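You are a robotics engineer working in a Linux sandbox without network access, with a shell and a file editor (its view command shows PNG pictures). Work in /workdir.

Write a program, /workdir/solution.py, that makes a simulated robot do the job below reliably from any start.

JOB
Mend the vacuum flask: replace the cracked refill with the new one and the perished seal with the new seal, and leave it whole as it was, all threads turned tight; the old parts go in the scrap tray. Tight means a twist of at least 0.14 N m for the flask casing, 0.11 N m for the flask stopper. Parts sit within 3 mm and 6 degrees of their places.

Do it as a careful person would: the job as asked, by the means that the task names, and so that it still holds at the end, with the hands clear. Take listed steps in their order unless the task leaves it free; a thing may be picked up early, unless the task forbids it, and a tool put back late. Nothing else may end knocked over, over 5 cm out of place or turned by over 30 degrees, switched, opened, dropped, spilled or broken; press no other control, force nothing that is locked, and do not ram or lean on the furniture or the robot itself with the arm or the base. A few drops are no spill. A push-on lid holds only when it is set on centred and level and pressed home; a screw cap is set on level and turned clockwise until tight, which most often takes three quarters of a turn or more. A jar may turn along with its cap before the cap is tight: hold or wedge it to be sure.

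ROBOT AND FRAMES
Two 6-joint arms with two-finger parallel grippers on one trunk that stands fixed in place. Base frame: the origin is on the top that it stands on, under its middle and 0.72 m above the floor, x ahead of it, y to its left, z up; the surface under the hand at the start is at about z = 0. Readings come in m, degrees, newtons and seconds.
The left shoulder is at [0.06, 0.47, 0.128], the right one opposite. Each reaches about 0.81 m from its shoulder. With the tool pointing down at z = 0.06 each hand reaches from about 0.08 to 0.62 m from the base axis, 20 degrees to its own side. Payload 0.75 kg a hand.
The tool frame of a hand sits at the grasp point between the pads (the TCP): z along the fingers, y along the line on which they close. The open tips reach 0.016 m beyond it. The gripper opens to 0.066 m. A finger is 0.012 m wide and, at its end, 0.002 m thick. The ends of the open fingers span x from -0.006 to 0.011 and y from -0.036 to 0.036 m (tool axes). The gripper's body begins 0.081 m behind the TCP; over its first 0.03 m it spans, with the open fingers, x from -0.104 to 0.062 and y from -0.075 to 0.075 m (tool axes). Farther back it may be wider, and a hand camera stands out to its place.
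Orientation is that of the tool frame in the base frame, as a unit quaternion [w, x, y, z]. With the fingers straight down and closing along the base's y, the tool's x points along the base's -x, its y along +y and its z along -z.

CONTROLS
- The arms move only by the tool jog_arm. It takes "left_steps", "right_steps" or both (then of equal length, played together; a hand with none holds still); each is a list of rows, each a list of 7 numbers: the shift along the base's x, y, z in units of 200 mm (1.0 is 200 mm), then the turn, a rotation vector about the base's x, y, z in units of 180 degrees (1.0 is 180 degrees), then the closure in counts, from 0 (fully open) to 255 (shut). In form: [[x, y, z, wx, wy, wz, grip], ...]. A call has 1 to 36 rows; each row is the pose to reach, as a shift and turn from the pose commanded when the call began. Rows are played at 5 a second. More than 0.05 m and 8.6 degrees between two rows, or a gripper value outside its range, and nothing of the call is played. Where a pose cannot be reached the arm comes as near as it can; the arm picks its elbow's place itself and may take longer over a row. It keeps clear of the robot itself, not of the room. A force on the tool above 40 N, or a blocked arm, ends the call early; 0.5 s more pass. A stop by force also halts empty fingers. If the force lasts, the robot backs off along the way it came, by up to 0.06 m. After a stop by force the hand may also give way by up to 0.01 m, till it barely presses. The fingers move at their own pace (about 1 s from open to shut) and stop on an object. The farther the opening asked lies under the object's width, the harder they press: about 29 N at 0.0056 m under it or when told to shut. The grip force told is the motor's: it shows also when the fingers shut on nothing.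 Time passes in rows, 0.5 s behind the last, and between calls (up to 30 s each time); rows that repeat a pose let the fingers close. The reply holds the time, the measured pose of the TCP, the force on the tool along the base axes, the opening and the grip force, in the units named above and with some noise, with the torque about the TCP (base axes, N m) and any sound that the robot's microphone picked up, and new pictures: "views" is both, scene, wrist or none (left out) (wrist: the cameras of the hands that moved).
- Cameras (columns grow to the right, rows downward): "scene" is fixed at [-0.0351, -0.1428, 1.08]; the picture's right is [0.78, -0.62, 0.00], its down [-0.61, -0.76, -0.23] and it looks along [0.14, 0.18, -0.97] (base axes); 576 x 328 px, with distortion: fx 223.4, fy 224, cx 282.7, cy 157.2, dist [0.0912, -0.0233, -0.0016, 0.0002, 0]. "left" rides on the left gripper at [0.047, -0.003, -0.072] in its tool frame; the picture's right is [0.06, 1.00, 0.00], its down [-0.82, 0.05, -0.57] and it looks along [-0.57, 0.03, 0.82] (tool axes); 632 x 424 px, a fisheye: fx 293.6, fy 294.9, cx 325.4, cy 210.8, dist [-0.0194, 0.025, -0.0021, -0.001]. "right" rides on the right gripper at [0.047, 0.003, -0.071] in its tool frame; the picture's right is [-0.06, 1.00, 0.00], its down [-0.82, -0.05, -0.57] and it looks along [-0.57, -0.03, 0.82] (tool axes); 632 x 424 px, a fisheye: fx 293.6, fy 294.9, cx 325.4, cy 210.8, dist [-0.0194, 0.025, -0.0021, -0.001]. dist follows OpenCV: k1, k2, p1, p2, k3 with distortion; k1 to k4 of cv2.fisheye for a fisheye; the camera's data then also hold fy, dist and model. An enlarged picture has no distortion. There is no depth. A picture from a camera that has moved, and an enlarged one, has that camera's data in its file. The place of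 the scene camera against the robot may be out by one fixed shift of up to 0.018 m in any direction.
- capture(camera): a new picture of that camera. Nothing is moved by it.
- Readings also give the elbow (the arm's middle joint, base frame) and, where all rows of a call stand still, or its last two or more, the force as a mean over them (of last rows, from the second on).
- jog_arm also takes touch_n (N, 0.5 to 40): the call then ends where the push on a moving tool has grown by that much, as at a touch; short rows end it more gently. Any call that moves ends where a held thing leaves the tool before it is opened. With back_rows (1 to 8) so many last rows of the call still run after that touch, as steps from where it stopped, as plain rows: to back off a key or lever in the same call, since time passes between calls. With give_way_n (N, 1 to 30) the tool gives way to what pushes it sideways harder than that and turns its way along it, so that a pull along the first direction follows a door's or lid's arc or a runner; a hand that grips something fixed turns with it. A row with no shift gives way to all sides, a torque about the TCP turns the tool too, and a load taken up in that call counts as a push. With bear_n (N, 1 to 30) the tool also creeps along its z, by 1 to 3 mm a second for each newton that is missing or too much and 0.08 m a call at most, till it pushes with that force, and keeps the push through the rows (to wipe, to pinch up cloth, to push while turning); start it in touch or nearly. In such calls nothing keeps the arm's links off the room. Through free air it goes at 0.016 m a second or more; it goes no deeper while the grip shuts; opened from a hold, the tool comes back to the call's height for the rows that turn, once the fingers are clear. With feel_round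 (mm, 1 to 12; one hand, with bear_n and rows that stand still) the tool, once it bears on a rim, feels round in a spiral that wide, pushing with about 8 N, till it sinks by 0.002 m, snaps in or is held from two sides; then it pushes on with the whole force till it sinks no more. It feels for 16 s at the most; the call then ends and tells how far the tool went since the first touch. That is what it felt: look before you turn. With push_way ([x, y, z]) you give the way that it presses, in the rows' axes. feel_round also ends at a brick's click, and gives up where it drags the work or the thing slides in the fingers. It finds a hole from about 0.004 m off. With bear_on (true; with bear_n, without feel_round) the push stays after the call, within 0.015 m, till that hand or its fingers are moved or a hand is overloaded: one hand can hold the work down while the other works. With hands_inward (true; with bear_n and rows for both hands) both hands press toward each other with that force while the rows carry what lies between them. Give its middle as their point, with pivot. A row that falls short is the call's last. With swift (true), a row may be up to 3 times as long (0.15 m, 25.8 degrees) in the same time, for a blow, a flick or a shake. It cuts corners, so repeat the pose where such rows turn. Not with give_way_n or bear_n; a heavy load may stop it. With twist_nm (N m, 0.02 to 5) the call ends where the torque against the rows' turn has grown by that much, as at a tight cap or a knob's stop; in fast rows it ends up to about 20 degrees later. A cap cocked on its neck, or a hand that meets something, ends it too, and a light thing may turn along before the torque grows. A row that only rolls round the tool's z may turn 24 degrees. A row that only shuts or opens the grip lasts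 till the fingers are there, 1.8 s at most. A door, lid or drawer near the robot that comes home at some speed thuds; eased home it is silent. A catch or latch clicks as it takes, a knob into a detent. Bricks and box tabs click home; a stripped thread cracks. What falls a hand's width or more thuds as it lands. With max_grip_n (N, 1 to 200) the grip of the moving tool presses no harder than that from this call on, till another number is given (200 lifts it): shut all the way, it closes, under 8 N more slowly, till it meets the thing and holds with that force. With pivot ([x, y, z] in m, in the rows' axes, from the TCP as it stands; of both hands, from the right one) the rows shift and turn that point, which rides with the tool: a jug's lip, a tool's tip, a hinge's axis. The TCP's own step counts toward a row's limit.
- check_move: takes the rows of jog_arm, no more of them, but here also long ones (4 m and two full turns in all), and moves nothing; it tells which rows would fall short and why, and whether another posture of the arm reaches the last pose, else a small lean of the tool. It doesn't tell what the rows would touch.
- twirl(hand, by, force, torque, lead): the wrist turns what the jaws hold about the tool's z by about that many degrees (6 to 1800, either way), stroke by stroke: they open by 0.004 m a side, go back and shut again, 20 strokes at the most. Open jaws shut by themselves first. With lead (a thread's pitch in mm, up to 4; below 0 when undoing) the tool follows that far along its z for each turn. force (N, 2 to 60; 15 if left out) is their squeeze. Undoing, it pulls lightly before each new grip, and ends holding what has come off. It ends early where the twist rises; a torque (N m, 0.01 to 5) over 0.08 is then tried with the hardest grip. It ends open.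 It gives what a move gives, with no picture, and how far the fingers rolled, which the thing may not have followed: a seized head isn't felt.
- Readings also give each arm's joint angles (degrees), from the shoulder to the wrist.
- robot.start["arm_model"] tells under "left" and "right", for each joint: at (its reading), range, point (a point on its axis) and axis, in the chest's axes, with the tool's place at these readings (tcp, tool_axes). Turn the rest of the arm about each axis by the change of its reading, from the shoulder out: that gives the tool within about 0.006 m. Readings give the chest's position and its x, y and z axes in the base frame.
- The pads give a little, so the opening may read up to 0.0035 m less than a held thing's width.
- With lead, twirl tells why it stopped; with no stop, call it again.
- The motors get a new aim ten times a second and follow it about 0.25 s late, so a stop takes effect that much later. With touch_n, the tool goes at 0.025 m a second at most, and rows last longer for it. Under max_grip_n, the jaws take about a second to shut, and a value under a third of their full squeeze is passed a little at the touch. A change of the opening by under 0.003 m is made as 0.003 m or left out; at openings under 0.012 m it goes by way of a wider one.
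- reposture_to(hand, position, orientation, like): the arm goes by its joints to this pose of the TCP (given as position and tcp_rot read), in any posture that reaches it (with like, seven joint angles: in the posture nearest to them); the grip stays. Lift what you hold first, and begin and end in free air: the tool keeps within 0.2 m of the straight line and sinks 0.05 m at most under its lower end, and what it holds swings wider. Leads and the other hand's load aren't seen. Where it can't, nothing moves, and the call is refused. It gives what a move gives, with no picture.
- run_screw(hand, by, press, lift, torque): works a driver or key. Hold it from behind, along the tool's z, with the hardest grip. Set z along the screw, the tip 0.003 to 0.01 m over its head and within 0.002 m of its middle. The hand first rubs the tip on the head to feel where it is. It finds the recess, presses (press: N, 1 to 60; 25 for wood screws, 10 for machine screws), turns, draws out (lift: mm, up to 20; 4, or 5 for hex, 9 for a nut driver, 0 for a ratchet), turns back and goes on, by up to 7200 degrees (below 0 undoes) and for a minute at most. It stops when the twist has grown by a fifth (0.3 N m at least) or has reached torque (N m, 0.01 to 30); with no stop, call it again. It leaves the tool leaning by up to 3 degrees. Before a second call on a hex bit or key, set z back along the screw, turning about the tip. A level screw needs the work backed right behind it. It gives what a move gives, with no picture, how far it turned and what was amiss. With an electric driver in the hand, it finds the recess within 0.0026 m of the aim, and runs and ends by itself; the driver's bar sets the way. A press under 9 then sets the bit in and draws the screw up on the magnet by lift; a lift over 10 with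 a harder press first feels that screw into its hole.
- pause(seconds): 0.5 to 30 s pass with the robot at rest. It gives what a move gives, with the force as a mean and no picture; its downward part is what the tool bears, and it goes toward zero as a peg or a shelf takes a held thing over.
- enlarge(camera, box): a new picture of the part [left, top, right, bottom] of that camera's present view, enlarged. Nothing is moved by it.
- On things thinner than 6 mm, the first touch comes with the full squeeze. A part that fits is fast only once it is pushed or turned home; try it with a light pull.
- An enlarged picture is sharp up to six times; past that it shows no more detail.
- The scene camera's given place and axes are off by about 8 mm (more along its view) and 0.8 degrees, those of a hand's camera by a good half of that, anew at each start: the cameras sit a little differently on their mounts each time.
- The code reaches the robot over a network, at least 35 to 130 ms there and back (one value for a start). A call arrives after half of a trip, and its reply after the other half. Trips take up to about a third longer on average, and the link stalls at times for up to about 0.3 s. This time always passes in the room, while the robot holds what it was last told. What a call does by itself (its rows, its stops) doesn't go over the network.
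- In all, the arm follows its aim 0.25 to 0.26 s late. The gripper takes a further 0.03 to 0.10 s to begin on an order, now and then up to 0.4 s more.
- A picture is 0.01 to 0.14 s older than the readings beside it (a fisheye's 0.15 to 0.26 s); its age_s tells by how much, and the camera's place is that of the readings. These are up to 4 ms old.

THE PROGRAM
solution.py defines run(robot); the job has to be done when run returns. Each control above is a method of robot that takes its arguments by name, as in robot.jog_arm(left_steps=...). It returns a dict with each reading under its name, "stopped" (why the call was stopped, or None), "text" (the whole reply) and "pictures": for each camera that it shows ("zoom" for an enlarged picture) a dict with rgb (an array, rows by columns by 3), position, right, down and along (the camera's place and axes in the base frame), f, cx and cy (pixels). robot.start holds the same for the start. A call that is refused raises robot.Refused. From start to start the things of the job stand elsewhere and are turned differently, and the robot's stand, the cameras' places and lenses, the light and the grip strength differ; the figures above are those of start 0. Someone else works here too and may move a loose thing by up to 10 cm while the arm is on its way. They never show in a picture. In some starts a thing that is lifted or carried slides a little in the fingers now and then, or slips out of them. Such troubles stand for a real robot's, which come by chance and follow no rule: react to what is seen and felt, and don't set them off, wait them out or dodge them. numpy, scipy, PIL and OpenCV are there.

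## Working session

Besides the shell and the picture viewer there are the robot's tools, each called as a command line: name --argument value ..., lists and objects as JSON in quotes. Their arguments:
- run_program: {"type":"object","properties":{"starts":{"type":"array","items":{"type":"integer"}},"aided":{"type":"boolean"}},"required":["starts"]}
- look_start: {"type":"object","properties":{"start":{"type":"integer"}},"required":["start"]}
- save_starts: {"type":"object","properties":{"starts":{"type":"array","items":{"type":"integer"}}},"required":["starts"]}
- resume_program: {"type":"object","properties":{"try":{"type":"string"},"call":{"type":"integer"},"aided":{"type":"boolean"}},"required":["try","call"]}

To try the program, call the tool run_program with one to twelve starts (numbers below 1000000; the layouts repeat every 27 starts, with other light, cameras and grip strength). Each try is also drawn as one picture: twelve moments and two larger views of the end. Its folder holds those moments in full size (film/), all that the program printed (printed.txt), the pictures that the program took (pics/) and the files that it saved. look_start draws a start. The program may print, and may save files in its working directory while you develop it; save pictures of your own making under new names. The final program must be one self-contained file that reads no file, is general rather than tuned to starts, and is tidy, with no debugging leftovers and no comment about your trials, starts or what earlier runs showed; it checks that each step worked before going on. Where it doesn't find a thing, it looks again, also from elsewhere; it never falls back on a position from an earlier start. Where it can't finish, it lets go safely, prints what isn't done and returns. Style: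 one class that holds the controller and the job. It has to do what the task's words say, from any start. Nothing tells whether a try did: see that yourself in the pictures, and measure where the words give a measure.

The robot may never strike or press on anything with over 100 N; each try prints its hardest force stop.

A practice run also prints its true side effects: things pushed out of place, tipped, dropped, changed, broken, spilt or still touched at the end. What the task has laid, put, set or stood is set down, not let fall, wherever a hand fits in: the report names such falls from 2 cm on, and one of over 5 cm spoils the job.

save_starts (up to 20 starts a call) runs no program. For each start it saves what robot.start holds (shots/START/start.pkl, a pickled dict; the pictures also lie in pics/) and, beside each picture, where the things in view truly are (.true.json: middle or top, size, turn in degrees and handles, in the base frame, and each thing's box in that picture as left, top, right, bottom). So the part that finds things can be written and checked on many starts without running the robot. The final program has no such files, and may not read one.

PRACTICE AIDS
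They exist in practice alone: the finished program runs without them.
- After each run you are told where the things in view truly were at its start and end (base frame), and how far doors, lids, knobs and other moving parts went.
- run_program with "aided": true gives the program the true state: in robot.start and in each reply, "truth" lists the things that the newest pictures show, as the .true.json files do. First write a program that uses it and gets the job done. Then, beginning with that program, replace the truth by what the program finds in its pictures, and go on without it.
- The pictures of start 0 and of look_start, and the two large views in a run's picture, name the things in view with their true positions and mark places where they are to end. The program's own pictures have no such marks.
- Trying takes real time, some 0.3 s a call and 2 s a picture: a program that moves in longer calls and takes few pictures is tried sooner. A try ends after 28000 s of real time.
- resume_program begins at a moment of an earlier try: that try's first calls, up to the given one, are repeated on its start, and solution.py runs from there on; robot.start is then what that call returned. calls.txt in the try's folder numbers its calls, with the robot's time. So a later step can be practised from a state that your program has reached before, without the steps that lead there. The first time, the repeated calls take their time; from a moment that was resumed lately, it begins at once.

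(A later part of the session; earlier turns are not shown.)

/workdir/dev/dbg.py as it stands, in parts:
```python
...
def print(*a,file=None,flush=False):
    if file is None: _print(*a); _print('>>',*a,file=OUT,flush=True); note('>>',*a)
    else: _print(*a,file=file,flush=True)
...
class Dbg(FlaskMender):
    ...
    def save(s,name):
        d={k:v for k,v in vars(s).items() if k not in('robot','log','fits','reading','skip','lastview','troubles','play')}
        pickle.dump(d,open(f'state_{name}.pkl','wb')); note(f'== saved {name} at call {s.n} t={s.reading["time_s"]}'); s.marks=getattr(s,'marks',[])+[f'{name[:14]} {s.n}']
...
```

```bash
cd /workdir; cat src/a_head.py; cat src/g_skills.py
```

```text
"""Mends the vacuum flask with two arms.

The hand on the side of the spare parts (the worker) handles things from above;
the hand on the side of the scrap tray (the holder) steadies the foot and takes
the old parts away. Things are found in the pictures of the hand cameras, and
each close look also refines a model of where the hands truly are.
"""
from itertools import takewhile
from types import SimpleNamespace as Record

import cv2
import numpy as np
from scipy.optimize import least_squares
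from scipy.spatial import ConvexHull
from scipy.spatial.distance import cdist
from scipy.spatial.transform import Rotation

UP = np.array([0.0, 0.0, 1.0])
OPEN, SHUT = 0, 255

# ---- The robot (metres; points of a hand are in its tool frame) ----

SHOULDER = {"left": np.array([0.06, 0.47, 0.128]), "right": np.array([0.06, -0.47, 0.128])}
JOINT_SIGN = {"left": np.array([-1, 1, 1, -1, 1, -1]), "right": np.ones(6)}
JOINT_LOW = np.radians([-170, -100, 38, -165, -100, -168])
JOINT_HIGH = np.radians([170, 66, 168, 165, 122, 168])
# How far a joint's command may lead it either way before friction lets it follow.
JOINT_PLAY = np.radians([0.14, 0.38, 0.27, 0.16, 0.16, 0.12])
STRAIGHT_WRIST = np.radians(11)
UPPER_ARM, ELBOW_KINK = np.hypot(0.3, 0.05955), np.arctan2(0.05955, 0.3)
FOREARM, WRIST_TO_TCP = 0.3, 0.1997
WIDEST = 0.066
FINGERTIPS = np.array([0.0025, 0.0, 0.016])
PINCH = np.array([0.001, 0.0, 0.016])
CAMERA_AT = {"left": np.array([0.0472, -0.0028, -0.0715]), "right": np.array([0.0472, 0.0028, -0.0715])}
CAMERA_AXES = {
    "left": np.array([[0.06, 0.9982, 0.0], [-0.8174, 0.0492, -0.574], [-0.573, 0.0344, 0.8188]]).T,
    "right": np.array([[-0.06, 0.9982, 0.0], [-0.8174, -0.0492, -0.574], [-0.573, -0.0344, 0.8188]]).T,
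}
# Corners of a finger from its tip; the first five lie on the outline that the camera sees.
FINGER = 1e-3 * np.array([
    [14.05, 23.15, -46.7], [5, 1.6, 0], [5, 0, 0], [-5, 0, 0], [-21.9, 4.8, -46.5],
    [-5, 1.6, 0], [33, 31, -58], [33, 6, -58], [-31, 31, -58], [-31, 5, -58], [33, 31, -85], [-31, 5, -85]])
# Balls (x, y, z, radius) that cover one finger, and the rest of the hand.
FINGER_BALLS = 1e-3 * np.array([
    [2.5, 2, 10, 6], [3, 6, -4, 11], [4, 11, -24, 18], [-12, 17, -45, 18], [20, 17, -45, 18], [0, 17, -68, 22]])
HAND_BALLS = 1e-3 * np.array([
    [0, -55, -88, 26], [0, -20, -88, 26], [0, 20, -88, 26], [0, 55, -88, 26], [53, 0, -85, 17],
    [-80, 0, -120, 36], [-45, 0, -120, 25], [0, 0, -120, 38], [0, 0, -160, 38], [0, 0, -200, 42]])
POST_RADIUS, POST_HEIGHT = 0.055, 0.08
SHAFT_FOOT, SHAFT_WAY, SHAFT_RADIUS = np.array([0.0, 0.0, 0.06]), np.array([-0.287, 0.0, 0.958]), 0.03
# Usual size of an arm's errors: six joint offsets, a shift of its base, a turn of its camera.
ERROR_SIZE = np.r_[np.radians([1.5, 0.8, 0.8, 3, 3, 2]), [0.004] * 3, np.radians([0.5] * 3)]
# How much they change from one posture to the next.
ERROR_DRIFT = np.r_[np.radians([0.1, 0.15, 0.15, 0.35, 0.35, 0.35]), [0.0004] * 3, np.radians([0.02] * 3)]

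    # ---- Handling ----

    def hold(self, hand, thing, base, axis=UP, shape=None, square=False):
        """Notes that the hand carries a part whose base is there; the pads square up one that hangs between them."""
        shape, (point, axes) = shape or thing.shape, self.pose(hand)
        base, axis = (base - point) @ axes, axis @ axes
        if square and not shape.aside.any():
            base, axis = base * [1, 0, 1], unit(axis * [1, 0, 1])
        end = min(shape.radius, shape.height / 2)
        middles = base + np.outer(np.linspace(end, shape.height - end, 5), axis) + PINCH
        hand.load = Record(thing=thing, shape=shape, base=base, axis=axis,
                           balls=np.column_stack([middles, [shape.radius] * 5]))

    def check_load(self, hand):
        """Makes sure that the load is still there, and sees whether it has slid or swung in the fingers."""
        shape = hand.load.shape
        self.require(self.feels(hand, shape), f"the {hand.load.thing.name} has slipped from the fingers")
        if not self.sight_load(hand, hand, shape.height if shape is REFILL else shape.grip):
            self.sight_slid_load(hand)

    @staticmethod
    def load_dip(hand):
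        """How far the fingers dip when the load is upright."""
        dip = np.degrees(np.arctan2(-hand.load.axis[2], -hand.load.axis[0]))
        return 90 if abs(dip - 90) < 12 else dip

    def feels(self, hand, shape):
        """Whether the fingers are shut on something as wide as this part."""
        return hand.closure == SHUT and shape.widths[0] < self.opening(hand) < shape.widths[1]

    def carries(self, hand, thing):
        return hand.load is not None and hand.load.thing is thing

    def held_foot(self):
        return self.load_pose(self.holder)[0]

    def upright(self, hand, base, axes):
        """The hand's pose, in about this attitude, that has the load upright with its base at a place."""
        axes = turned(np.cross(axes @ hand.load.axis, UP)) @ axes
        return base - axes @ hand.load.base, axes

    def at_work(self, roll=0):
        """The worker's attitude over the work spot, clear of the holder."""
        return attitude(self.work.bearing + 180 + roll)

    def park(self, hand, may_ask=True):
        """Takes the hand back to its own side; true if it had to move."""
        mirror = 1 if hand.side == "left" else -1
        point = np.array([0.22, 0.4 * mirror, SAFE_HEIGHT])
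        away = np.linalg.norm(self.pose(hand)[0] - point) > 0.03
        if away:
            self.travel(hand, point, attitude(-90 * mirror), may_ask)
        return away

    def make_way_for(self, hand):
        """Parks the other hand unless that is at work on something; true if it has moved."""
        other = self.other(hand)
        return not other.load and other.closure == OPEN and self.park(other, may_ask=False)

    def find(self, hand, thing, axes=None, dips=ANY_DIP):
        """Brings the hand over a standing thing and measures its place; one that is not there is searched for."""
        for _ in range(3):
            if thing.standing:
                facing = self.plan_pick(hand, thing, dips).axes if axes is None else axes
                self.travel(hand, self.way_in(thing, facing)[0], facing)
                if self.measure(hand, thing):
                    return
            self.search(hand, thing)
            if thing.lying:
                self.pick_fallen(hand, thing)
                self.put_aside(hand)
        raise RuntimeError(f"the {thing.name} can't be made out")

    def reach_round(self, hand, thing, axes):
        """Takes the open fingers from over a thing that was just found down to where they grip it."""
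        self.travel(hand, self.way_in(thing, axes)[0], axes)
        self.settle(hand, self.way_in(thing, axes)[1], axes, 0.0015)
        self.require(self.measure(hand, thing), f"the {thing.name} is no longer in its place")
        self.grip(hand, thing.shape.gape)
        self.settle(hand, self.way_in(thing, axes)[1], axes)
        self.go_straight(hand, self.way_in(thing, axes)[2], axes, step=0.01 if thing.shape.aside.any() else 0.02)

    def lift(self, hand, thing, base, axis=UP):
        """Shuts the fingers on a thing whose base is there and lifts it a little."""
        self.grip(hand, 0, thing.shape.squeeze)
        self.require(self.feels(hand, thing.shape), f"the fingers missed the {thing.name}")
        self.hold(hand, thing, base, axis, square=True)
        thing.standing, thing.lying = False, None
        self.rise(hand, self.pose(hand)[0][2] + 0.02)

    def pick(self, hand, thing, dips=(90,)):
        """Takes a standing thing that was just found."""
        plan = self.plan_pick(hand, thing, dips)
        self.require(plan.risk < 6, f"there is no room to take the {thing.name}")
        self.reach_round(hand, thing, plan.axes)
        self.lift(hand, thing, thing.place)

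    def pick_fallen(self, hand, thing):
        """Takes a part that lies on its side, with the fingers leaning toward its base so that it can be stood up."""
        shape, found = thing.shape, thing.lying
        dips = np.tile([120, 110, 100, 90], 2)
        alongs = np.repeat([shape.grip, 0.085], 4) - shape.height / 2
        grips = found.middle + np.outer(alongs, found.axis) - 0.007 * UP
        risks = self.risk(hand, grips, attitude(bearing_of(found.axis), dips)) + 0.01 * (120 - dips) - 10 * alongs
        best = risks.argmin()
        self.require(risks[best] < 12, f"there is no room to take the fallen {thing.name}")
        self.travel(hand, grips[best] + 0.1 * UP, attitude(bearing_of(found.axis), dips[best]))
        for height in (shape.radius + 0.02, 0):
            ends = found.middle + np.outer([-0.5, 0.5], found.axis * shape.height)
            found = match_fallen(self.close_up(hand, ends, shape.radius + 0.015), shape, found.middle, found.axis)
            self.debug_fallen(thing, [found])
            self.require(found.share > 0.25, f"the fallen {thing.name} is no longer in its place")
            grip = found.middle + found.axis * alongs[best] - 0.007 * UP
            axes = attitude(bearing_of(found.axis), dips[best])
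            self.settle(hand, grip + (shape.radius + 0.02) * UP, axes)
            self.go_straight(hand, grip + height * UP, axes)
        self.lift(hand, thing, found.middle - found.axis * shape.height / 2, found.axis)
        self.rise(hand, 0.1)

    def lift_off(self, hand):
        """Takes a load that is over the flask straight up till it is seen to be clear of it."""
        for _ in range(5):
            base = self.load_pose(hand)[0]
            short = self.flask.shape.height + 0.024 - base[2]
            if not self.flask.standing or apart(base, self.flask.place) > 0.03 or short < 0.008:
                return
            aim = self.flask.place + UP * (base[2] + short)
            self.go_straight(hand, *self.upright(hand, aim, self.pose(hand)[1]), 0.004)
            self.check_load(hand)

    def withdraw(self, hand, height):
        """Takes open fingers up to a height; from round a wide part they first step aside, so as not to brush it."""
        point, axes = self.pose(hand)
        if any(thing.standing and thing.shape.stand_back and apart(point, thing.place) < 0.012
               and point[2] < thing.shape.height for thing in self.things):
            self.go_straight(hand, point + 0.024 * np.cross(UP, axes[:, 1]) + 0.008 * UP, axes, 0.004, 0.03)
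        self.rise(hand, height)

    def let_go(self, hand, width=None):
        """Opens the fingers and takes them up clear of the load."""
        load, (base, axis) = hand.load, self.load_pose(hand)
        self.grip(hand, width or load.shape.gape)
        hand.load = None
        self.withdraw(hand, base[2] + load.shape.height * max(axis[2], 0) + 0.025 + 0.05 * np.hypot(*axis[:2]))
        self.grip(hand, WIDEST)

    def bring(self, hand, base, axes):
        """Carries the load till it hangs upright with its base at a place, and checks it there."""
        self.travel(hand, *self.upright(hand, base, axes))
        self.check_load(hand)
        self.require(self.load_pose(hand)[1][2] > 0.98, f"the {hand.load.thing.name} has swung in the fingers")

    def set_down(self, hand, plan):
        """Carries the load to the planned spot and stands it there."""
        thing = hand.load.thing
        self.bring(hand, plan.spot + 0.025 * UP, plan.axes)
        for force in (4, 10):
            bears = self.push_down(hand, *self.upright(hand, plan.spot - 0.008 * UP, plan.axes), force)
            if self.load_pose(hand)[0][2] < 0.008:
                break
        self.require(bears and self.feels(hand, hand.load.shape), f"the {thing.name} didn't meet the table")
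        self.put(thing, self.load_pose(hand)[0] * [1, 1, 0], 0.003)
        self.let_go(hand)

    def put_aside(self, hand, good=0.0):
        """Stands the load where it is out of the way and easily taken again."""
        self.lift_off(hand)
        self.set_down(hand, self.choose_spot(hand, self.load_pose(hand)[0], self.hindrance, good))

    def make_room(self, *things):
        """The worker moves those of the waiting parts that stand in the way of the work, or are hard to take."""
        hand = self.worker
        for thing in things:
            if not thing.standing:
                self.find(hand, thing)
            if self.waiting_risks(self.work)[thing.name] > self.moving_risk(thing):
                self.find(hand, thing)
                self.pick(hand, thing, ANY_DIP)
                self.put_aside(hand)

    def fetch(self, thing):
        """The worker takes a waiting part from straight above; one that stands or sits badly is moved first."""
        hand = self.worker
        if self.carries(hand, thing) and (self.load_dip(hand) != 90 or hand.load.base[2] > thing.shape.grip + 0.015):
            self.put_aside(hand)
        if not self.carries(hand, thing):
            self.find(hand, thing)
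            if self.plan_pick(hand, thing).risk > self.plan_pick(hand, thing, ANY_DIP).risk + 2 * MOVING_RISK:
                self.pick(hand, thing, ANY_DIP)
                self.put_aside(hand)
                self.find(hand, thing)
            self.pick(hand, thing)

    def arrange(self):
        """Stands the flask where both hands can work on it, and the waiting parts out of their way."""
        hand, flask = self.worker, self.flask
        if hand.load:
            self.put_aside(hand)
        for thing in [part for part in self.waiting() if not part.standing] + [flask]:
            self.find(hand, thing)
        self.work = self.choose_work_spot()
        if apart(self.work.spot, flask.place) > 0.005:
            self.pick(hand, flask, ANY_DIP)
            flask.place[:] = self.work.spot
            self.set_down(hand, Record(**vars(self.plan_pick(hand, flask, [self.load_dip(hand)])), spot=self.work.spot))
        self.make_room(*self.waiting())
        self.find(hand, flask, self.at_work())
        self.require(apart(flask.place, self.work.spot) < 0.015, "the flask is not on the work spot")

    def take_hold(self, hold, thing):
        """Has the holder grip a part of the flask, after the worker has seen to it that this stands well."""
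        hand, flask = self.worker, self.flask
        if self.carries(self.holder, thing):
            return
        if not hand.load:
            self.find(hand, flask, self.at_work() if self.holder.load else None)
        if hand.load or apart(flask.place, self.work.spot) > 0.015:
            self.back_out()
            self.arrange()
        if flask.shape is not SEALED:
            self.park(hand)
        self.take_from_side(hold, thing)

    def take_from_side(self, hold, thing):
        """The holder looks at what stands on the work spot, comes in level and grips a part of it."""
        hand, flask, way = self.holder, self.flask, toward(self.work.bearing)
        axes = attitude(self.work.bearing, hold.dip)
        self.back_out()
        first, second, last = (UP * (hold.height + up) - back * way for back, up in SIDE_WAY)
< truncated lines 286-380 >
...axis[2]) + load.shape.radius * np.hypot(*axis[:2]))
        point = middle - axis * load.shape.height / 2 - plan.axes @ load.base
        self.travel(hand, point + 0.05 * UP, plan.axes)
        self.settle(hand, point + 0.035 * UP, plan.axes, 0.002)
        for force in (4, 10):
            bears = self.push_down(hand, point - 0.012 * UP, plan.axes, force, 0.004)
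            laid = bears and self.pose(hand)[0][2] < point[2] + 0.012
            if laid:
                break
        self.require(self.feels(hand, load.shape), f"the {load.thing.name} has slipped from the fingers")
        if laid:
            self.let_go(hand, min(load.shape.gape, 2 * load.shape.radius + 0.012))
            load.thing.place[:] = plan.spot
        else:
            self.rise(hand, point[2] + 0.06)
            self.check_load(hand)
        self.place_tray(self.survey(hand, STATIONS[:4]), 0.035, 0.15)
        self.require(laid and gap_to_tray(self.tray, plan.spot) < -0.01, f"the {load.thing.name} is not in the tray")

    # ---- The job ----

    def look_around(self):
        for hand in self.hands:
            self.rise(hand, SAFE_HEIGHT - 0.02)
            self.find_own_fingers(hand)
            self.park(hand)
        for stations in (STATIONS, MORE_STATIONS):
            for hand in self.hands:
                self.overviews += self.survey(hand, stations)
                self.park(hand)
            self.take_stock()
            missing = [thing.name for thing in (self.flask, self.refill, self.seal) if not thing.standing]
            missing += ["scrap tray"] * int(self.tray.merit < 0.1)
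            if not missing:
                break
        self.require(not missing, "not found: " + ", ".join(missing))
        self.holder, self.worker = sorted(self.hands, key=lambda hand: self.reach_of(hand, self.tray.place))

    def grip_flask(self):
        self.arrange()
        self.take_from_side(FOOT_HOLD, self.flask)
        self.closed_height = self.casing_height()

    def pull_casing(self):
        """Tries whether a light pull lifts the casing from the foot; the worker then carries it."""
        hand, flask = self.worker, self.flask
        if not self.feels(hand, CASING):
            self.swing_back(0)
            self.grip(hand, 0)
        self.nudge(hand, UP * 0.02, step=0.004)
        if self.casing_height() < self.closed_height + 0.01:
            self.nudge(hand, -UP * 0.02, step=0.004)
            return False
        self.hold(hand, self.casing, self.pose(hand)[0] - UP * (FLASK.grip - THREAD_START), square=True)
        flask.shape = SEALED
        self.put(flask, flask.place, 0.003)
        self.lean_down(self.holder)
        return True

    def unscrew_casing(self):
        """Turns the casing off stroke by stroke, till it can be lifted."""
        for _ in range(24):
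            loose = self.casing_height() > self.closed_height + 0.004
            if loose and self.pull_casing():
                return
            self.stroke(1, twist_nm=0.35 if loose else 2.0)
        raise RuntimeError("the casing doesn't come off")

    def park_casing(self):
        hand = self.worker
        if self.flask.shape is FLASK:
            self.unscrew_casing()
        if self.carries(hand, self.casing):
            self.put_aside(hand, self.hindrance())
        else:
            self.make_room(self.casing)

    def pull_old_seal(self):
        """The holder keeps the old refill down while the worker pulls the seal off its neck."""
        hand, flask = self.worker, self.flask
        if flask.shape is SEALED:
            self.take_hold(REFILL_HOLD, self.old_refill)
            axes = self.at_work()
            self.reach_round(hand, flask, axes)
            self.grip(hand, 0)
            self.require(self.feels(hand, OLD_SEAL), "the fingers missed the perished seal")
            point, (held, held_axes) = self.pose(hand)[0], self.pose(self.holder)
            for _ in range(14):
                self.glide(self.holder, held - 0.002 * UP, held_axes)
                self.glide(hand, point + 0.007 * UP, axes)
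                pulled = (self.pose(hand)[0] - point - self.pose(self.holder)[0] + held)[2]
                if pulled > 0.0045:
                    break
            self.settle(self.holder, held, held_axes, 0.002)
            self.require(pulled > 0.0045, "the perished seal doesn't come off")
            self.hold(hand, self.old_seal, flask.place + UP * SEAL_SEAT + self.pose(hand)[0] - point)
            flask.shape = UNSEALED
        if hand.load:
            self.pass_on(self.old_seal, ANY_DIP, 2 * MOVING_RISK)
        self.place_tray([view for view in self.overviews if view.hand is self.holder], 0, 0.03)
        self.tray_side = min((1, -1), key=lambda side: self.plan_tray(0.02 * side, 0, 100).risk
                             + self.plan_tray(-0.037 * side, 90, 90).risk)

    def pass_on(self, thing, dips, at_most=np.inf):
        """The worker stands its load where the holder can take it at one of these dips, unless that costs more."""
        hand = self.worker
        self.lift_off(hand)
        self.set_down(hand, self.choose_spot(
            hand, self.flask.place, lambda: min(self.plan_pick(self.holder, thing, dips, others=[]).risk, at_most)))

    def take_for_scrap(self, thing, dips):
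        """Gets an old part into the holder's hand from wherever it is; false if it turns up in the tray."""
        holder, worker = self.holder, self.worker
        if not holder.load and not worker.load:
            nearest = min(self.hands, key=lambda hand: self.reach_of(hand, thing.place))
            if not thing.standing:
                self.search(nearest, thing)
            if gap_to_tray(self.tray, thing.place) < -0.015:
                return False
            if thing.lying:
                self.pick_fallen(nearest, thing)
            elif self.plan_pick(holder, thing, dips, others=[]).risk > 2 * MOVING_RISK:
                self.find(worker, thing)
                self.pick(worker, thing, ANY_DIP)
        if worker.load:
            self.pass_on(thing, dips)
        self.park(worker)
        if not holder.load:
            self.find(holder, thing, dips=dips)
            self.pick(holder, thing, dips)
        return True

    def scrap_old_refill(self):
        hand, flask = self.holder, self.flask
        if flask.shape is UNSEALED:
            self.take_hold(REFILL_HOLD, self.old_refill)
            flask.shape = FOOT
        if self.take_for_scrap(self.old_refill, (10, 30)):
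            self.lift_off(hand)
            self.lay_in_tray(0.02 * self.tray_side, 0, 90 + self.load_dip(hand))

    def scrap_old_seal(self):
        if self.take_for_scrap(self.old_seal, ANY_DIP):
            self.lay_in_tray(-0.037 * self.tray_side, 90, self.load_dip(self.holder))

    def fit_new_refill(self):
        hand, flask = self.worker, self.flask
        self.take_hold(FOOT_HOLD, flask)
        if flask.shape is FOOT:
            self.fetch(self.refill)
            self.bring(hand, flask.place + UP * 0.075, self.at_work())
            self.lower_on_foot(SOCKET_FLOOR, self.at_work())
            self.let_go(hand)
            flask.shape = UNSEALED
        self.confirm(self.refill, FOOT)

    def confirm(self, thing, without):
        """The worker makes sure that a part which it has just fitted is there, and measures the flask with it."""
        hand, flask = self.worker, self.flask
        self.put(flask, flask.place, 0.002)
        self.travel(hand, self.way_in(flask, self.at_work())[0], self.at_work())
        self.require(self.has_on(hand, thing, without), f"the {thing.name} is not on the flask")
        self.require(self.measure(hand, flask), f"the {thing.name} doesn't sit as it should")

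    def lower_on_neck(self):
        """Sets the new seal on the refill's neck, which it looks at past the seal."""
        hand, flask, axes = self.worker, self.flask, self.at_work()
        for offset in ([0, 0, 0], [0, 0, 0], [0.0012, 0, 0], [-0.0012, 0, 0], [0, 0.0012, 0], [0, -0.0012, 0]):
            self.lift_off(hand)
            self.bring(hand, flask.place + UP * 0.183, axes)
            self.measure(hand, flask)
            self.go_straight(hand, *self.upright(hand, flask.place + offset + UP * 0.163, axes), step=0.01)
            self.push_down(hand, *self.upright(hand, flask.place + offset + UP * SEAL_SEAT, axes), step=0.002)
            self.check_load(hand)
            base, axis = self.load_pose(hand)
            self.debug_neck(base, axis)
            if base[2] < SEAL_SEAT + 0.0073 and axis[2] > 0.99:
                return
        raise RuntimeError("the new seal doesn't go onto the neck")

    def fit_new_seal(self):
        hand, flask = self.worker, self.flask
        if flask.shape is UNSEALED:
            self.fetch(self.seal)
            self.lower_on_neck()
            self.let_go(hand)
            flask.shape = SEALED
        self.require(any(self.press_top(0.029, force, roll) < 0.0013 for force, roll in ((17, 0), (27, 30), (27, -30))),
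                     "the new seal doesn't go home")
        self.confirm(self.seal, UNSEALED)

    def put_casing_on(self):
        hand, flask, axes = self.worker, self.flask, self.at_work(STROKE / 2)
        if flask.shape is FLASK:
            return
        self.fetch(self.casing)
        self.lift_off(hand)
        self.bring(hand, flask.place + UP * 0.185, axes)
        self.settle(hand, *self.upright(hand, flask.place + UP * 0.178, axes))
        self.require(not self.push_down(hand, *self.upright(hand, flask.place + UP * 0.14, axes), step=0.006),
                     "the casing meets the seal")
        self.go_straight(hand, *self.upright(hand, flask.place + UP * 0.08, axes), 0.002)
        self.check_load(hand)
        self.lower_on_foot(THREAD_START, axes)
        self.nudge(hand, -0.003 * UP)
        self.roll(hand, -STROKE)
        self.put(flask, self.load_pose(hand)[0] * [1, 1, 0], 0.001)
        flask.shape, hand.load = FLASK, None

    def tighten_casing(self):
        """Turns the casing down till the twist rises, and then in small steps against its stop."""
        self.put_casing_on()
        tight = any(self.stroke(-1, twist_nm=0.2) and self.nip_up() for _ in range(20))
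        self.require(tight, "the casing doesn't get tight")
        if self.casing_height() > self.closed_height + 0.0018:
            self.unscrew_casing()
            raise RuntimeError("the casing got tight before it was home")

    def finish(self):
        """Checks that the flask stands whole with its cup home, and takes the hands clear."""
        hand, flask = self.worker, self.flask
        self.grip(hand, WIDEST)
        self.withdraw(hand, FLASK.height + HOVER)
        self.put(flask, flask.place, 0.003)
        self.find(hand, flask, self.at_work())
        self.require(self.press_top(0.03, 12) < 0.002, "the cup stands proud")
        self.back_out()
        self.put(flask, flask.place, 0.003)
        self.find(hand, flask, self.at_work())
        for hand in (self.worker, self.holder):
            self.park(hand)

    def has_on(self, hand, thing, without):
        """Looks whether a part is on the flask, or whether that has the given shape without it, and notes which."""
        flask = self.flask
        view = self.close_up(hand, flask.place + np.outer([0, thing.stage.height + 0.01], UP), 0.04)
        shares = [match(view, shape, flask.place, UP, loosely(0.004, 1.5)).share for shape in (thing.stage, without)]
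        self.debug_stage(view, thing, shares)
        flask.shape = without if shares[1] > max(shares[0], 0.55) else thing.stage
        thing.place[:] = flask.place
        return flask.shape is thing.stage

    def recover(self):
        """After a step went wrong: takes empty hands up and clear, and notes what has left the fingers."""
        self.call("pause", seconds=1.0)
        for hand in self.hands:
            if hand.load and self.feels(hand, hand.load.shape):
                continue
            lost, base = (hand.load.thing, self.load_pose(hand)[0]) if hand.load else (None, None)
            hand.load = None
            if hand is self.holder and self.work:
                self.back_out()
            self.grip(hand, WIDEST if self.opening(hand) > 0.03 else 0.022)
            self.withdraw(hand, FLASK.height + 0.03)
            self.grip(hand, WIDEST)
            if lost:
                print(f"The {lost.name} has left the {hand.side} hand.")
                if lost.stage and apart(base, self.flask.place) < 0.025:
                    self.travel(hand, *self.lookout(hand))
                    self.has_on(hand, lost, self.flask.shape)
                lost.place[:] = base * [1, 1, 0]

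    def lookout(self, hand):
        """A pose from which the hand sees the whole flask, even with its casing loose."""
        if hand is self.worker:
            return self.flask.place + 0.25 * UP + 0.03 * toward(self.work.bearing), self.at_work()
        return self.flask.place + 0.14 * UP - 0.09 * toward(self.work.bearing), attitude(self.work.bearing, 45)

    def set_loads_down(self):
        for hand in self.hands:
            if hand.load:
                self.put_aside(hand)

    def give_up(self):
        """Sets down what the hands carry, right below them if need be, and takes them clear."""
        if self.work:
            self.back_out()
        self.attempt(self.set_loads_down, 2)
        for hand in self.hands:
            if hand.load:
                point, axes = self.pose(hand)
                self.push_down(hand, point * [1, 1, 0], axes, step=0.006)
                self.let_go(hand)
        for hand in self.hands:
            self.park(hand)

    def attempt(self, step, tries=4):
        """Runs a step, and again after recovering if it fails; true once it has worked."""
        for _ in range(tries):
            try:
                if self.in_trouble:
                    self.recover()
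                self.in_trouble = False
                step()
                return True
            except Exception as trouble:
                print(f"{step.__name__}: {trouble}")
                self.debug_trouble()
                self.in_trouble = True
        return False

    def mend(self):
        scrapping = [self.scrap_old_refill, self.scrap_old_seal]
        steps = [self.look_around, self.grip_flask, self.unscrew_casing, self.park_casing, self.pull_old_seal,
                 *scrapping, self.fit_new_refill, self.fit_new_seal, self.put_casing_on, self.tighten_casing,
                 self.finish]
        for step in list(steps):
            if self.attempt(step):
                steps.remove(step)
                continue
            self.attempt(self.give_up, 2)
            # The flask can still be mended with an old part astray.
            if step not in scrapping or self.flask.shape is not FOOT:
                break
        print("Not done: " + ", ".join(step.__name__ for step in steps) if steps else "The flask is mended.")
```

```bash
cd /workdir; sed -n 218,330p src/g_skills.py
```

```text
        if hand.load or apart(flask.place, self.work.spot) > 0.015:
            self.back_out()
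            self.arrange()
        if flask.shape is not SEALED:
            self.park(hand)
        self.take_from_side(hold, thing)

    def take_from_side(self, hold, thing):
        """The holder looks at what stands on the work spot, comes in level and grips a part of it."""
        hand, flask, way = self.holder, self.flask, toward(self.work.bearing)
        axes = attitude(self.work.bearing, hold.dip)
        self.back_out()
        first, second, last = (UP * (hold.height + up) - back * way for back, up in SIDE_WAY)
        self.travel(hand, flask.place + first, axes)
        self.require(self.measure(hand, flask), "the flask is no longer in its place")
        self.settle(hand, flask.place + second, axes, 0.0015)
        self.require(self.measure(hand, flask), "the flask is no longer in its place")
        self.go_straight(hand, flask.place + last, axes)
        self.grip(hand, 0, hold.shape.squeeze)
        self.require(self.feels(hand, hold.shape), f"the holder missed the {thing.name}")
        self.lean_down(hand)
        if flask.shape is FOOT:
            self.measure(hand, flask)
        self.hold(hand, thing, flask.place + UP * hold.base, shape=hold.shape)
        self.holder_rest = self.joints(hand)

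    def back_out(self):
        """If the holder is at the flask, it opens and leaves the way it came."""
        hand = self.holder
        point, axes = self.pose(hand)
        if apart(point, self.flask.place) < 0.04 and point[2] < 0.16:
            self.grip(hand, WIDEST)
            hand.load = None
            self.go_straight(hand, point - 0.065 * toward(self.work.bearing) + 0.025 * UP, axes, 0.004, 0.03)

    def swing_back(self, way):
        """With the worker's fingers open round the casing, the holder rights the foot and the worker swings back."""
        hand, flask = self.worker, self.flask
        self.grip(hand, WIDEST)
        if apart(self.pose(hand)[0], flask.place) > 0.012 or self.pose(hand)[0][2] > FLASK.grip + 0.025:
            self.put(self.casing, flask.place + UP * (CASING_SEAT + self.casing_height() - self.closed_height), 0.002)
            self.casing.standing = False
            self.reach_round(hand, self.casing, self.at_work())
        if np.linalg.norm(self.pose(self.holder, self.holder_rest)[0] - self.pose(self.holder)[0]) > 0.0025:
            self.glide(self.holder, *self.pose(self.holder, self.holder_rest))
            self.lean_down(self.holder)
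        self.settle(hand, self.casing_middle(), self.at_work(-way * STROKE / 2), 0.0015)

    def stroke(self, way, **options):
        """One turn of the worker's wrist on the casing: way 1 undoes it, -1 does it up; true if a twist ended it."""
        self.swing_back(way)
        twisted = self.roll(self.worker, way * STROKE, **options)
        self.require(self.feels(self.worker, CASING) and self.feels(self.holder, FOOT), "a hand has lost the flask")
        return twisted

    def nip_up(self):
        """Turns the casing on in small steps; true once it stands against its stop."""
        hand, twists = self.worker, [0.0]
        self.swing_back(-1)
        while len(twists) < 32 and (len(twists) < 10 or max(twists[-3:]) > TIGHT):
            self.roll(hand, -2 if twists[-1] < HOME_TWIST else 0)
            twists.append(self.reading[hand.side + "_wrist_torque"][2])
            if np.mean(twists[-2:]) > HOME_TWIST - 0.02 or sum(twist > 1.6 * TIGHT for twist in twists) > 14:
                self.debug_twists(twists)
                self.roll(hand, 2)
                print(f"The casing is tight at {twists[-1]:.2f} N m.")
                return True
        self.debug_twists(twists)
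        return False

    def lower_on_foot(self, seat, axes):
        """Lowers the worker's load from just over the held foot to its seat, steered by the holder's camera."""
        hand, name = self.worker, self.worker.load.thing.name
        for offset in (0, 0.001, -0.001, 0.002, -0.002):
            miss = offset * toward(self.work.bearing)
            for height in (0.052, 0.044):
                self.settle(hand, *self.upright(hand, self.held_foot() + miss + UP * height, axes))
                self.require(self.sight_load(self.holder, hand, 0.045), f"the {name} can't be seen over the foot")
            self.push_down(hand, *self.upright(hand, self.held_foot() + miss + UP * (seat - 0.004), axes), force=6)
            if self.load_pose(hand)[0][2] - self.held_foot()[2] < seat + 0.0025:
                return
            self.rise(hand, self.pose(hand)[0][2] + 0.012)
        raise RuntimeError(f"the {name} doesn't go home on the foot")

    def press_top(self, width, force, roll=0):
        """Presses on top of the flask with the fingertips; tells how much higher than it should it stands then."""
        hand, top, axes = self.worker, self.flask.place + UP * self.flask.shape.height, self.at_work(roll)
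        self.grip(hand, width)
        self.settle(hand, top + 0.01 * UP, axes)
        self.push_down(hand, top - 0.006 * UP, axes, force)
        proud = self.pose(hand)[0][2] - top[2]
        self.rise(hand, top[2] + max(proud, 0) + HOVER)
        self.grip(hand, WIDEST)
        return proud

    def place_tray(self, views, least, most):
        """Finds the tray in these views; its new place counts if that is between so far from the old one."""
        found = find_tray([self.place_view(view) for view in views], apart(map_points(), self.tray.place) < most)
        if found.merit > 0.12 and apart(found.place, self.tray.place) >= least:
            found.bearing += 180 * round((self.tray.bearing - found.bearing) / 180)
            self.tray = found

    def lay_in_tray(self, aside, turn, dip):
        """The holder lays its load on the floor of the tray."""
        hand, load = self.holder, self.holder.load
        plan = self.plan_tray(aside, turn, dip)
        axis = plan.axes @ load.axis
        middle = plan.spot + UP * (load.shape.height / 2 * abs(axis[2]) + load.shape.radius * np.hypot(*axis[:2]))
        point = middle - axis * load.shape.height / 2 - plan.axes @ load.base
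        self.travel(hand, point + 0.05 * UP, plan.axes)
        self.settle(hand, point + 0.035 * UP, plan.axes, 0.002)
        for force in (4, 10):
            bears = self.push_down(hand, point - 0.012 * UP, plan.axes, force, 0.004)
```

```bash
cd /workdir; cat src/b_parts.py; cat runs/066_start411/out.txt | head -30
```

```text
# ---- The parts ----


def round_part(profile, rims, flanks=(), marks=(), grip=0.0, squeeze=200, wall=0.0):
    """A turned part, measured from the middle of its base.

    profile: its outer (radius, height) from the base up; rims: (radius, height) of its visible edges;
    flanks: (radius, from, to) of its straight sides; marks: (tone, height, ring, other ring), where
    the first ring of radii has more of that tone than the other one when it is seen from above.
    It is taken at the height grip: across its body or, as a seal stays round so, by its wall to that depth.
    """
    radius = max(radius for radius, _ in profile)
    return Record(profile=profile, rims=rims, flanks=flanks, marks=marks, radius=radius, height=profile[-1][1],
                  grip=grip, squeeze=squeeze, aside=np.array([0, 0.0155 * bool(wall), wall]),
                  gape=0.022 if wall else WIDEST, stand_back=0.03 if profile[-1][0] > 0.03 else 0.0,
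                  widths=(0.0015, 0.014) if wall else (2 * radius - 0.005, 2 * radius + 0.002))


def ring_seal(colour):
    marks = [(colour, 0.012, (0.013, 0.019), other) for other in ((0, 0.009), (0.023, 0.03))]
    return round_part([(0.0205, 0), (0.0205, 0.012)], [(0.0205, 0), (0.0203, 0.0118), (0.0115, 0.012)],
                      marks=marks, grip=0.012, squeeze=15, wall=0.006)


NEW_SEAL, OLD_SEAL = ring_seal("pale"), ring_seal("brown")
REFILL = round_part(
    [(0.0235, 0), (0.0235, 0.116), (0.0145, 0.131), (0.0145, 0.1405), (0.0155, 0.141), (0.0155, 0.145)],
    [(0.0233, 0.005), (0.0233, 0.1155), (0.0156, 0.1443), (0.0122, 0.144)], [(0.0232, 0.005, 0.113)],
    [("light", 0.145, (0.012, 0.016), (0, 0.01)), ("light", 0.145, (0.018, 0.03), (0, 0.01))], grip=0.09, squeeze=20)
# The casing keeps its stopper and its cup on throughout.
CASING = round_part(
    [(0.031, 0), (0.031, 0.179)],
    [(0.031, 0.0003), (0.031, 0.07), (0.031, 0.1), (0.031, 0.131), (0.0307, 0.1787)], [(0.031, 0.001, 0.176)],
    [("red", 0.006, (0, 0.031), (0.045, 0.06)), ("pale", 0.179, (0, 0.03), (0.04, 0.055))], grip=0.111)

# The flask at each stage: whole, without its casing, without the seal as well, and its foot alone.
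FLASK = round_part(
    [(0.031, 0), (0.031, 0.203)],
    [(0.0312, 0.0005), (0.031, 0.024), (0.031, 0.094), (0.031, 0.124), (0.031, 0.155), (0.0307, 0.2027)],
    [(0.0312, 0.001, 0.023), (0.031, 0.025, 0.2)],
    [("red", 0.03, (0, 0.031), (0.045, 0.06)), ("pale", 0.203, (0, 0.03), (0.04, 0.055))], grip=0.135)
BODY = [(0.031, 0), (0.031, 0.024), (0.0265, 0.0245), (0.0265, 0.036), (0.0235, 0.0365), (0.0235, 0.128),
        (0.0145, 0.143)]
SEALED = round_part(
    BODY + [(0.0145, 0.149), (0.0205, 0.1495), (0.0205, 0.161)],
    [(0.0306, 0.024), (0.0235, 0.1275), (0.0205, 0.149), (0.0203, 0.1608), (0.0115, 0.161)], [(0.0235, 0.04, 0.126)],
    [("light", 0.161, ring, (0, 0.01)) for ring in ((0.013, 0.019), (0.022, 0.03))], grip=0.161, wall=0.005)
UNSEALED = round_part(
    BODY + [(0.0145, 0.1525), (0.0155, 0.153), (0.0155, 0.157)],
    [(0.0233, 0.1275), (0.0156, 0.1563), (0.0122, 0.156)], [(0.0232, 0.04, 0.125)],
    [("light", 0.157, ring, (0, 0.01)) for ring in ((0.012, 0.016), (0.018, 0.03))], grip=0.157, wall=0.005)
FOOT = round_part(
    [(0.029, 0), (0.031, 0.002), (0.031, 0.024), (0.0269, 0.0245), (0.0269, 0.036)],
    [(0.029, 0.0002), (0.0306, 0.024), (0.0261, 0.0357), (0.0245, 0.036)],
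    [(0.0311, 0.003, 0.022), (0.0269, 0.025, 0.034)], [("light", 0.024, (0.04, 0.055), (0, 0.029))], grip=0.01)
# Heights over the base of the foot.
SOCKET_FLOOR, CASING_SEAT, THREAD_START, SEAL_SEAT = 0.012, 0.024, 0.03, 0.149

# Each thing's name and shape, and the shape that the flask has with it.
THINGS = [("flask", FLASK, None), ("casing", CASING, FLASK), ("new refill", REFILL, UNSEALED),
          ("new seal", NEW_SEAL, SEALED), ("cracked refill", REFILL, UNSEALED), ("perished seal", OLD_SEAL, SEALED)]
TRAY_SIZE, TRAY_RIM, TRAY_FLOOR = np.array([0.23, 0.15]), 0.03, 0.004

# ---- The room ----

MAP_CORNER, MAP_CELL, MAP_SHAPE = np.array([-0.35, -0.65]), 0.0025, (380, 520)
CLUTTER_HEIGHT, SAFE_HEIGHT = 0.27, 0.32
# Where the left hand looks from (x, y, bearing, dip); the right hand's stations mirror these.
STATIONS = [(0.14, 0.11, -90, 72), (0.14, 0.15, -90, 90), (0.05, 0.24, -20, 95), (0.14, 0.27, -90, 90),
            (0.28, 0.22, 0, 88), (0.22, 0.4, -90, 90)]
MORE_STATIONS = [(0.1, 0.33, -60, 90), (0.2, 0.13, -40, 90), (0.3, 0.35, -130, 90), (0.12, 0.2, -130, 85)]

# ---- The job ----

HOVER, LIFTED = 0.015, 0.29
ANY_DIP = (90, 75, 60, 50)
MOVING_RISK = 0.7
# How the holder takes a part of the flask from the side: it comes in by points that lie so far back and up.
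SIDE_WAY = ((0.075, 0.035), (0.045, 0.006), (-0.004, 0.0))
FOOT_HOLD = Record(shape=FOOT, base=0.0, height=0.013, dip=30)
REFILL_HOLD = Record(shape=REFILL, base=SOCKET_FLOOR, height=0.08, dip=10)
# Degrees that the casing turns with each grip; the twists (N m) at which it is tight, and surely home.
STROKE, TIGHT, HOME_TWIST = 70, 0.14, 0.38
   ~~ [477] perished seal moved [0.32, -0.292, 0.006] [0.051, 0.216, 0.042] tilt 0
   T perished seal [0.051, 0.216, 0.042] yaw -137.0 tilt 0 [0.035, 0.048]
[478]  l p=[ 26.  228.7  43.6] z=[-0.4  0.1] F=[-0.3, -0.4, 0.7] T=[-0.05, 0.0, 0.01] o=0.0095 gf=18.5
   T perished seal [0.046, 0.217, 0.042] yaw -138.0 tilt 0 [0.036, 0.048]
[481]  l p=[ 26.3 228.2  44.1] z=[-0.5  0.1] F=[-0.6, -1.6, -2.6] T=[-0.06, 0.02, -0.01] o=0.0217 gf=0.0
   T perished seal [0.051, 0.215, 0.043] yaw -137.0 tilt 1 [0.036, 0.049]
|  | calls 483 t 655.0
```

```bash
cd /workdir; python3 -c "
from PIL import Image
ims=[Image.open('runs/066_start411/'+n) for n in ['snap477a.jpg','snap480b.jpg','snap483c.jpg']]
print([i.size for i in ims])
W=sum(i.size[0] for i in ims);H=max(i.size[1] for i in ims)
o=Image.new('RGB',(W,H));x=0
for i in ims: o.paste(i,(x,0)); x+=i.size[0]
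o.save('v/stuck.png')"
```

```text
[(632, 632), (632, 632), (632, 632)]
```

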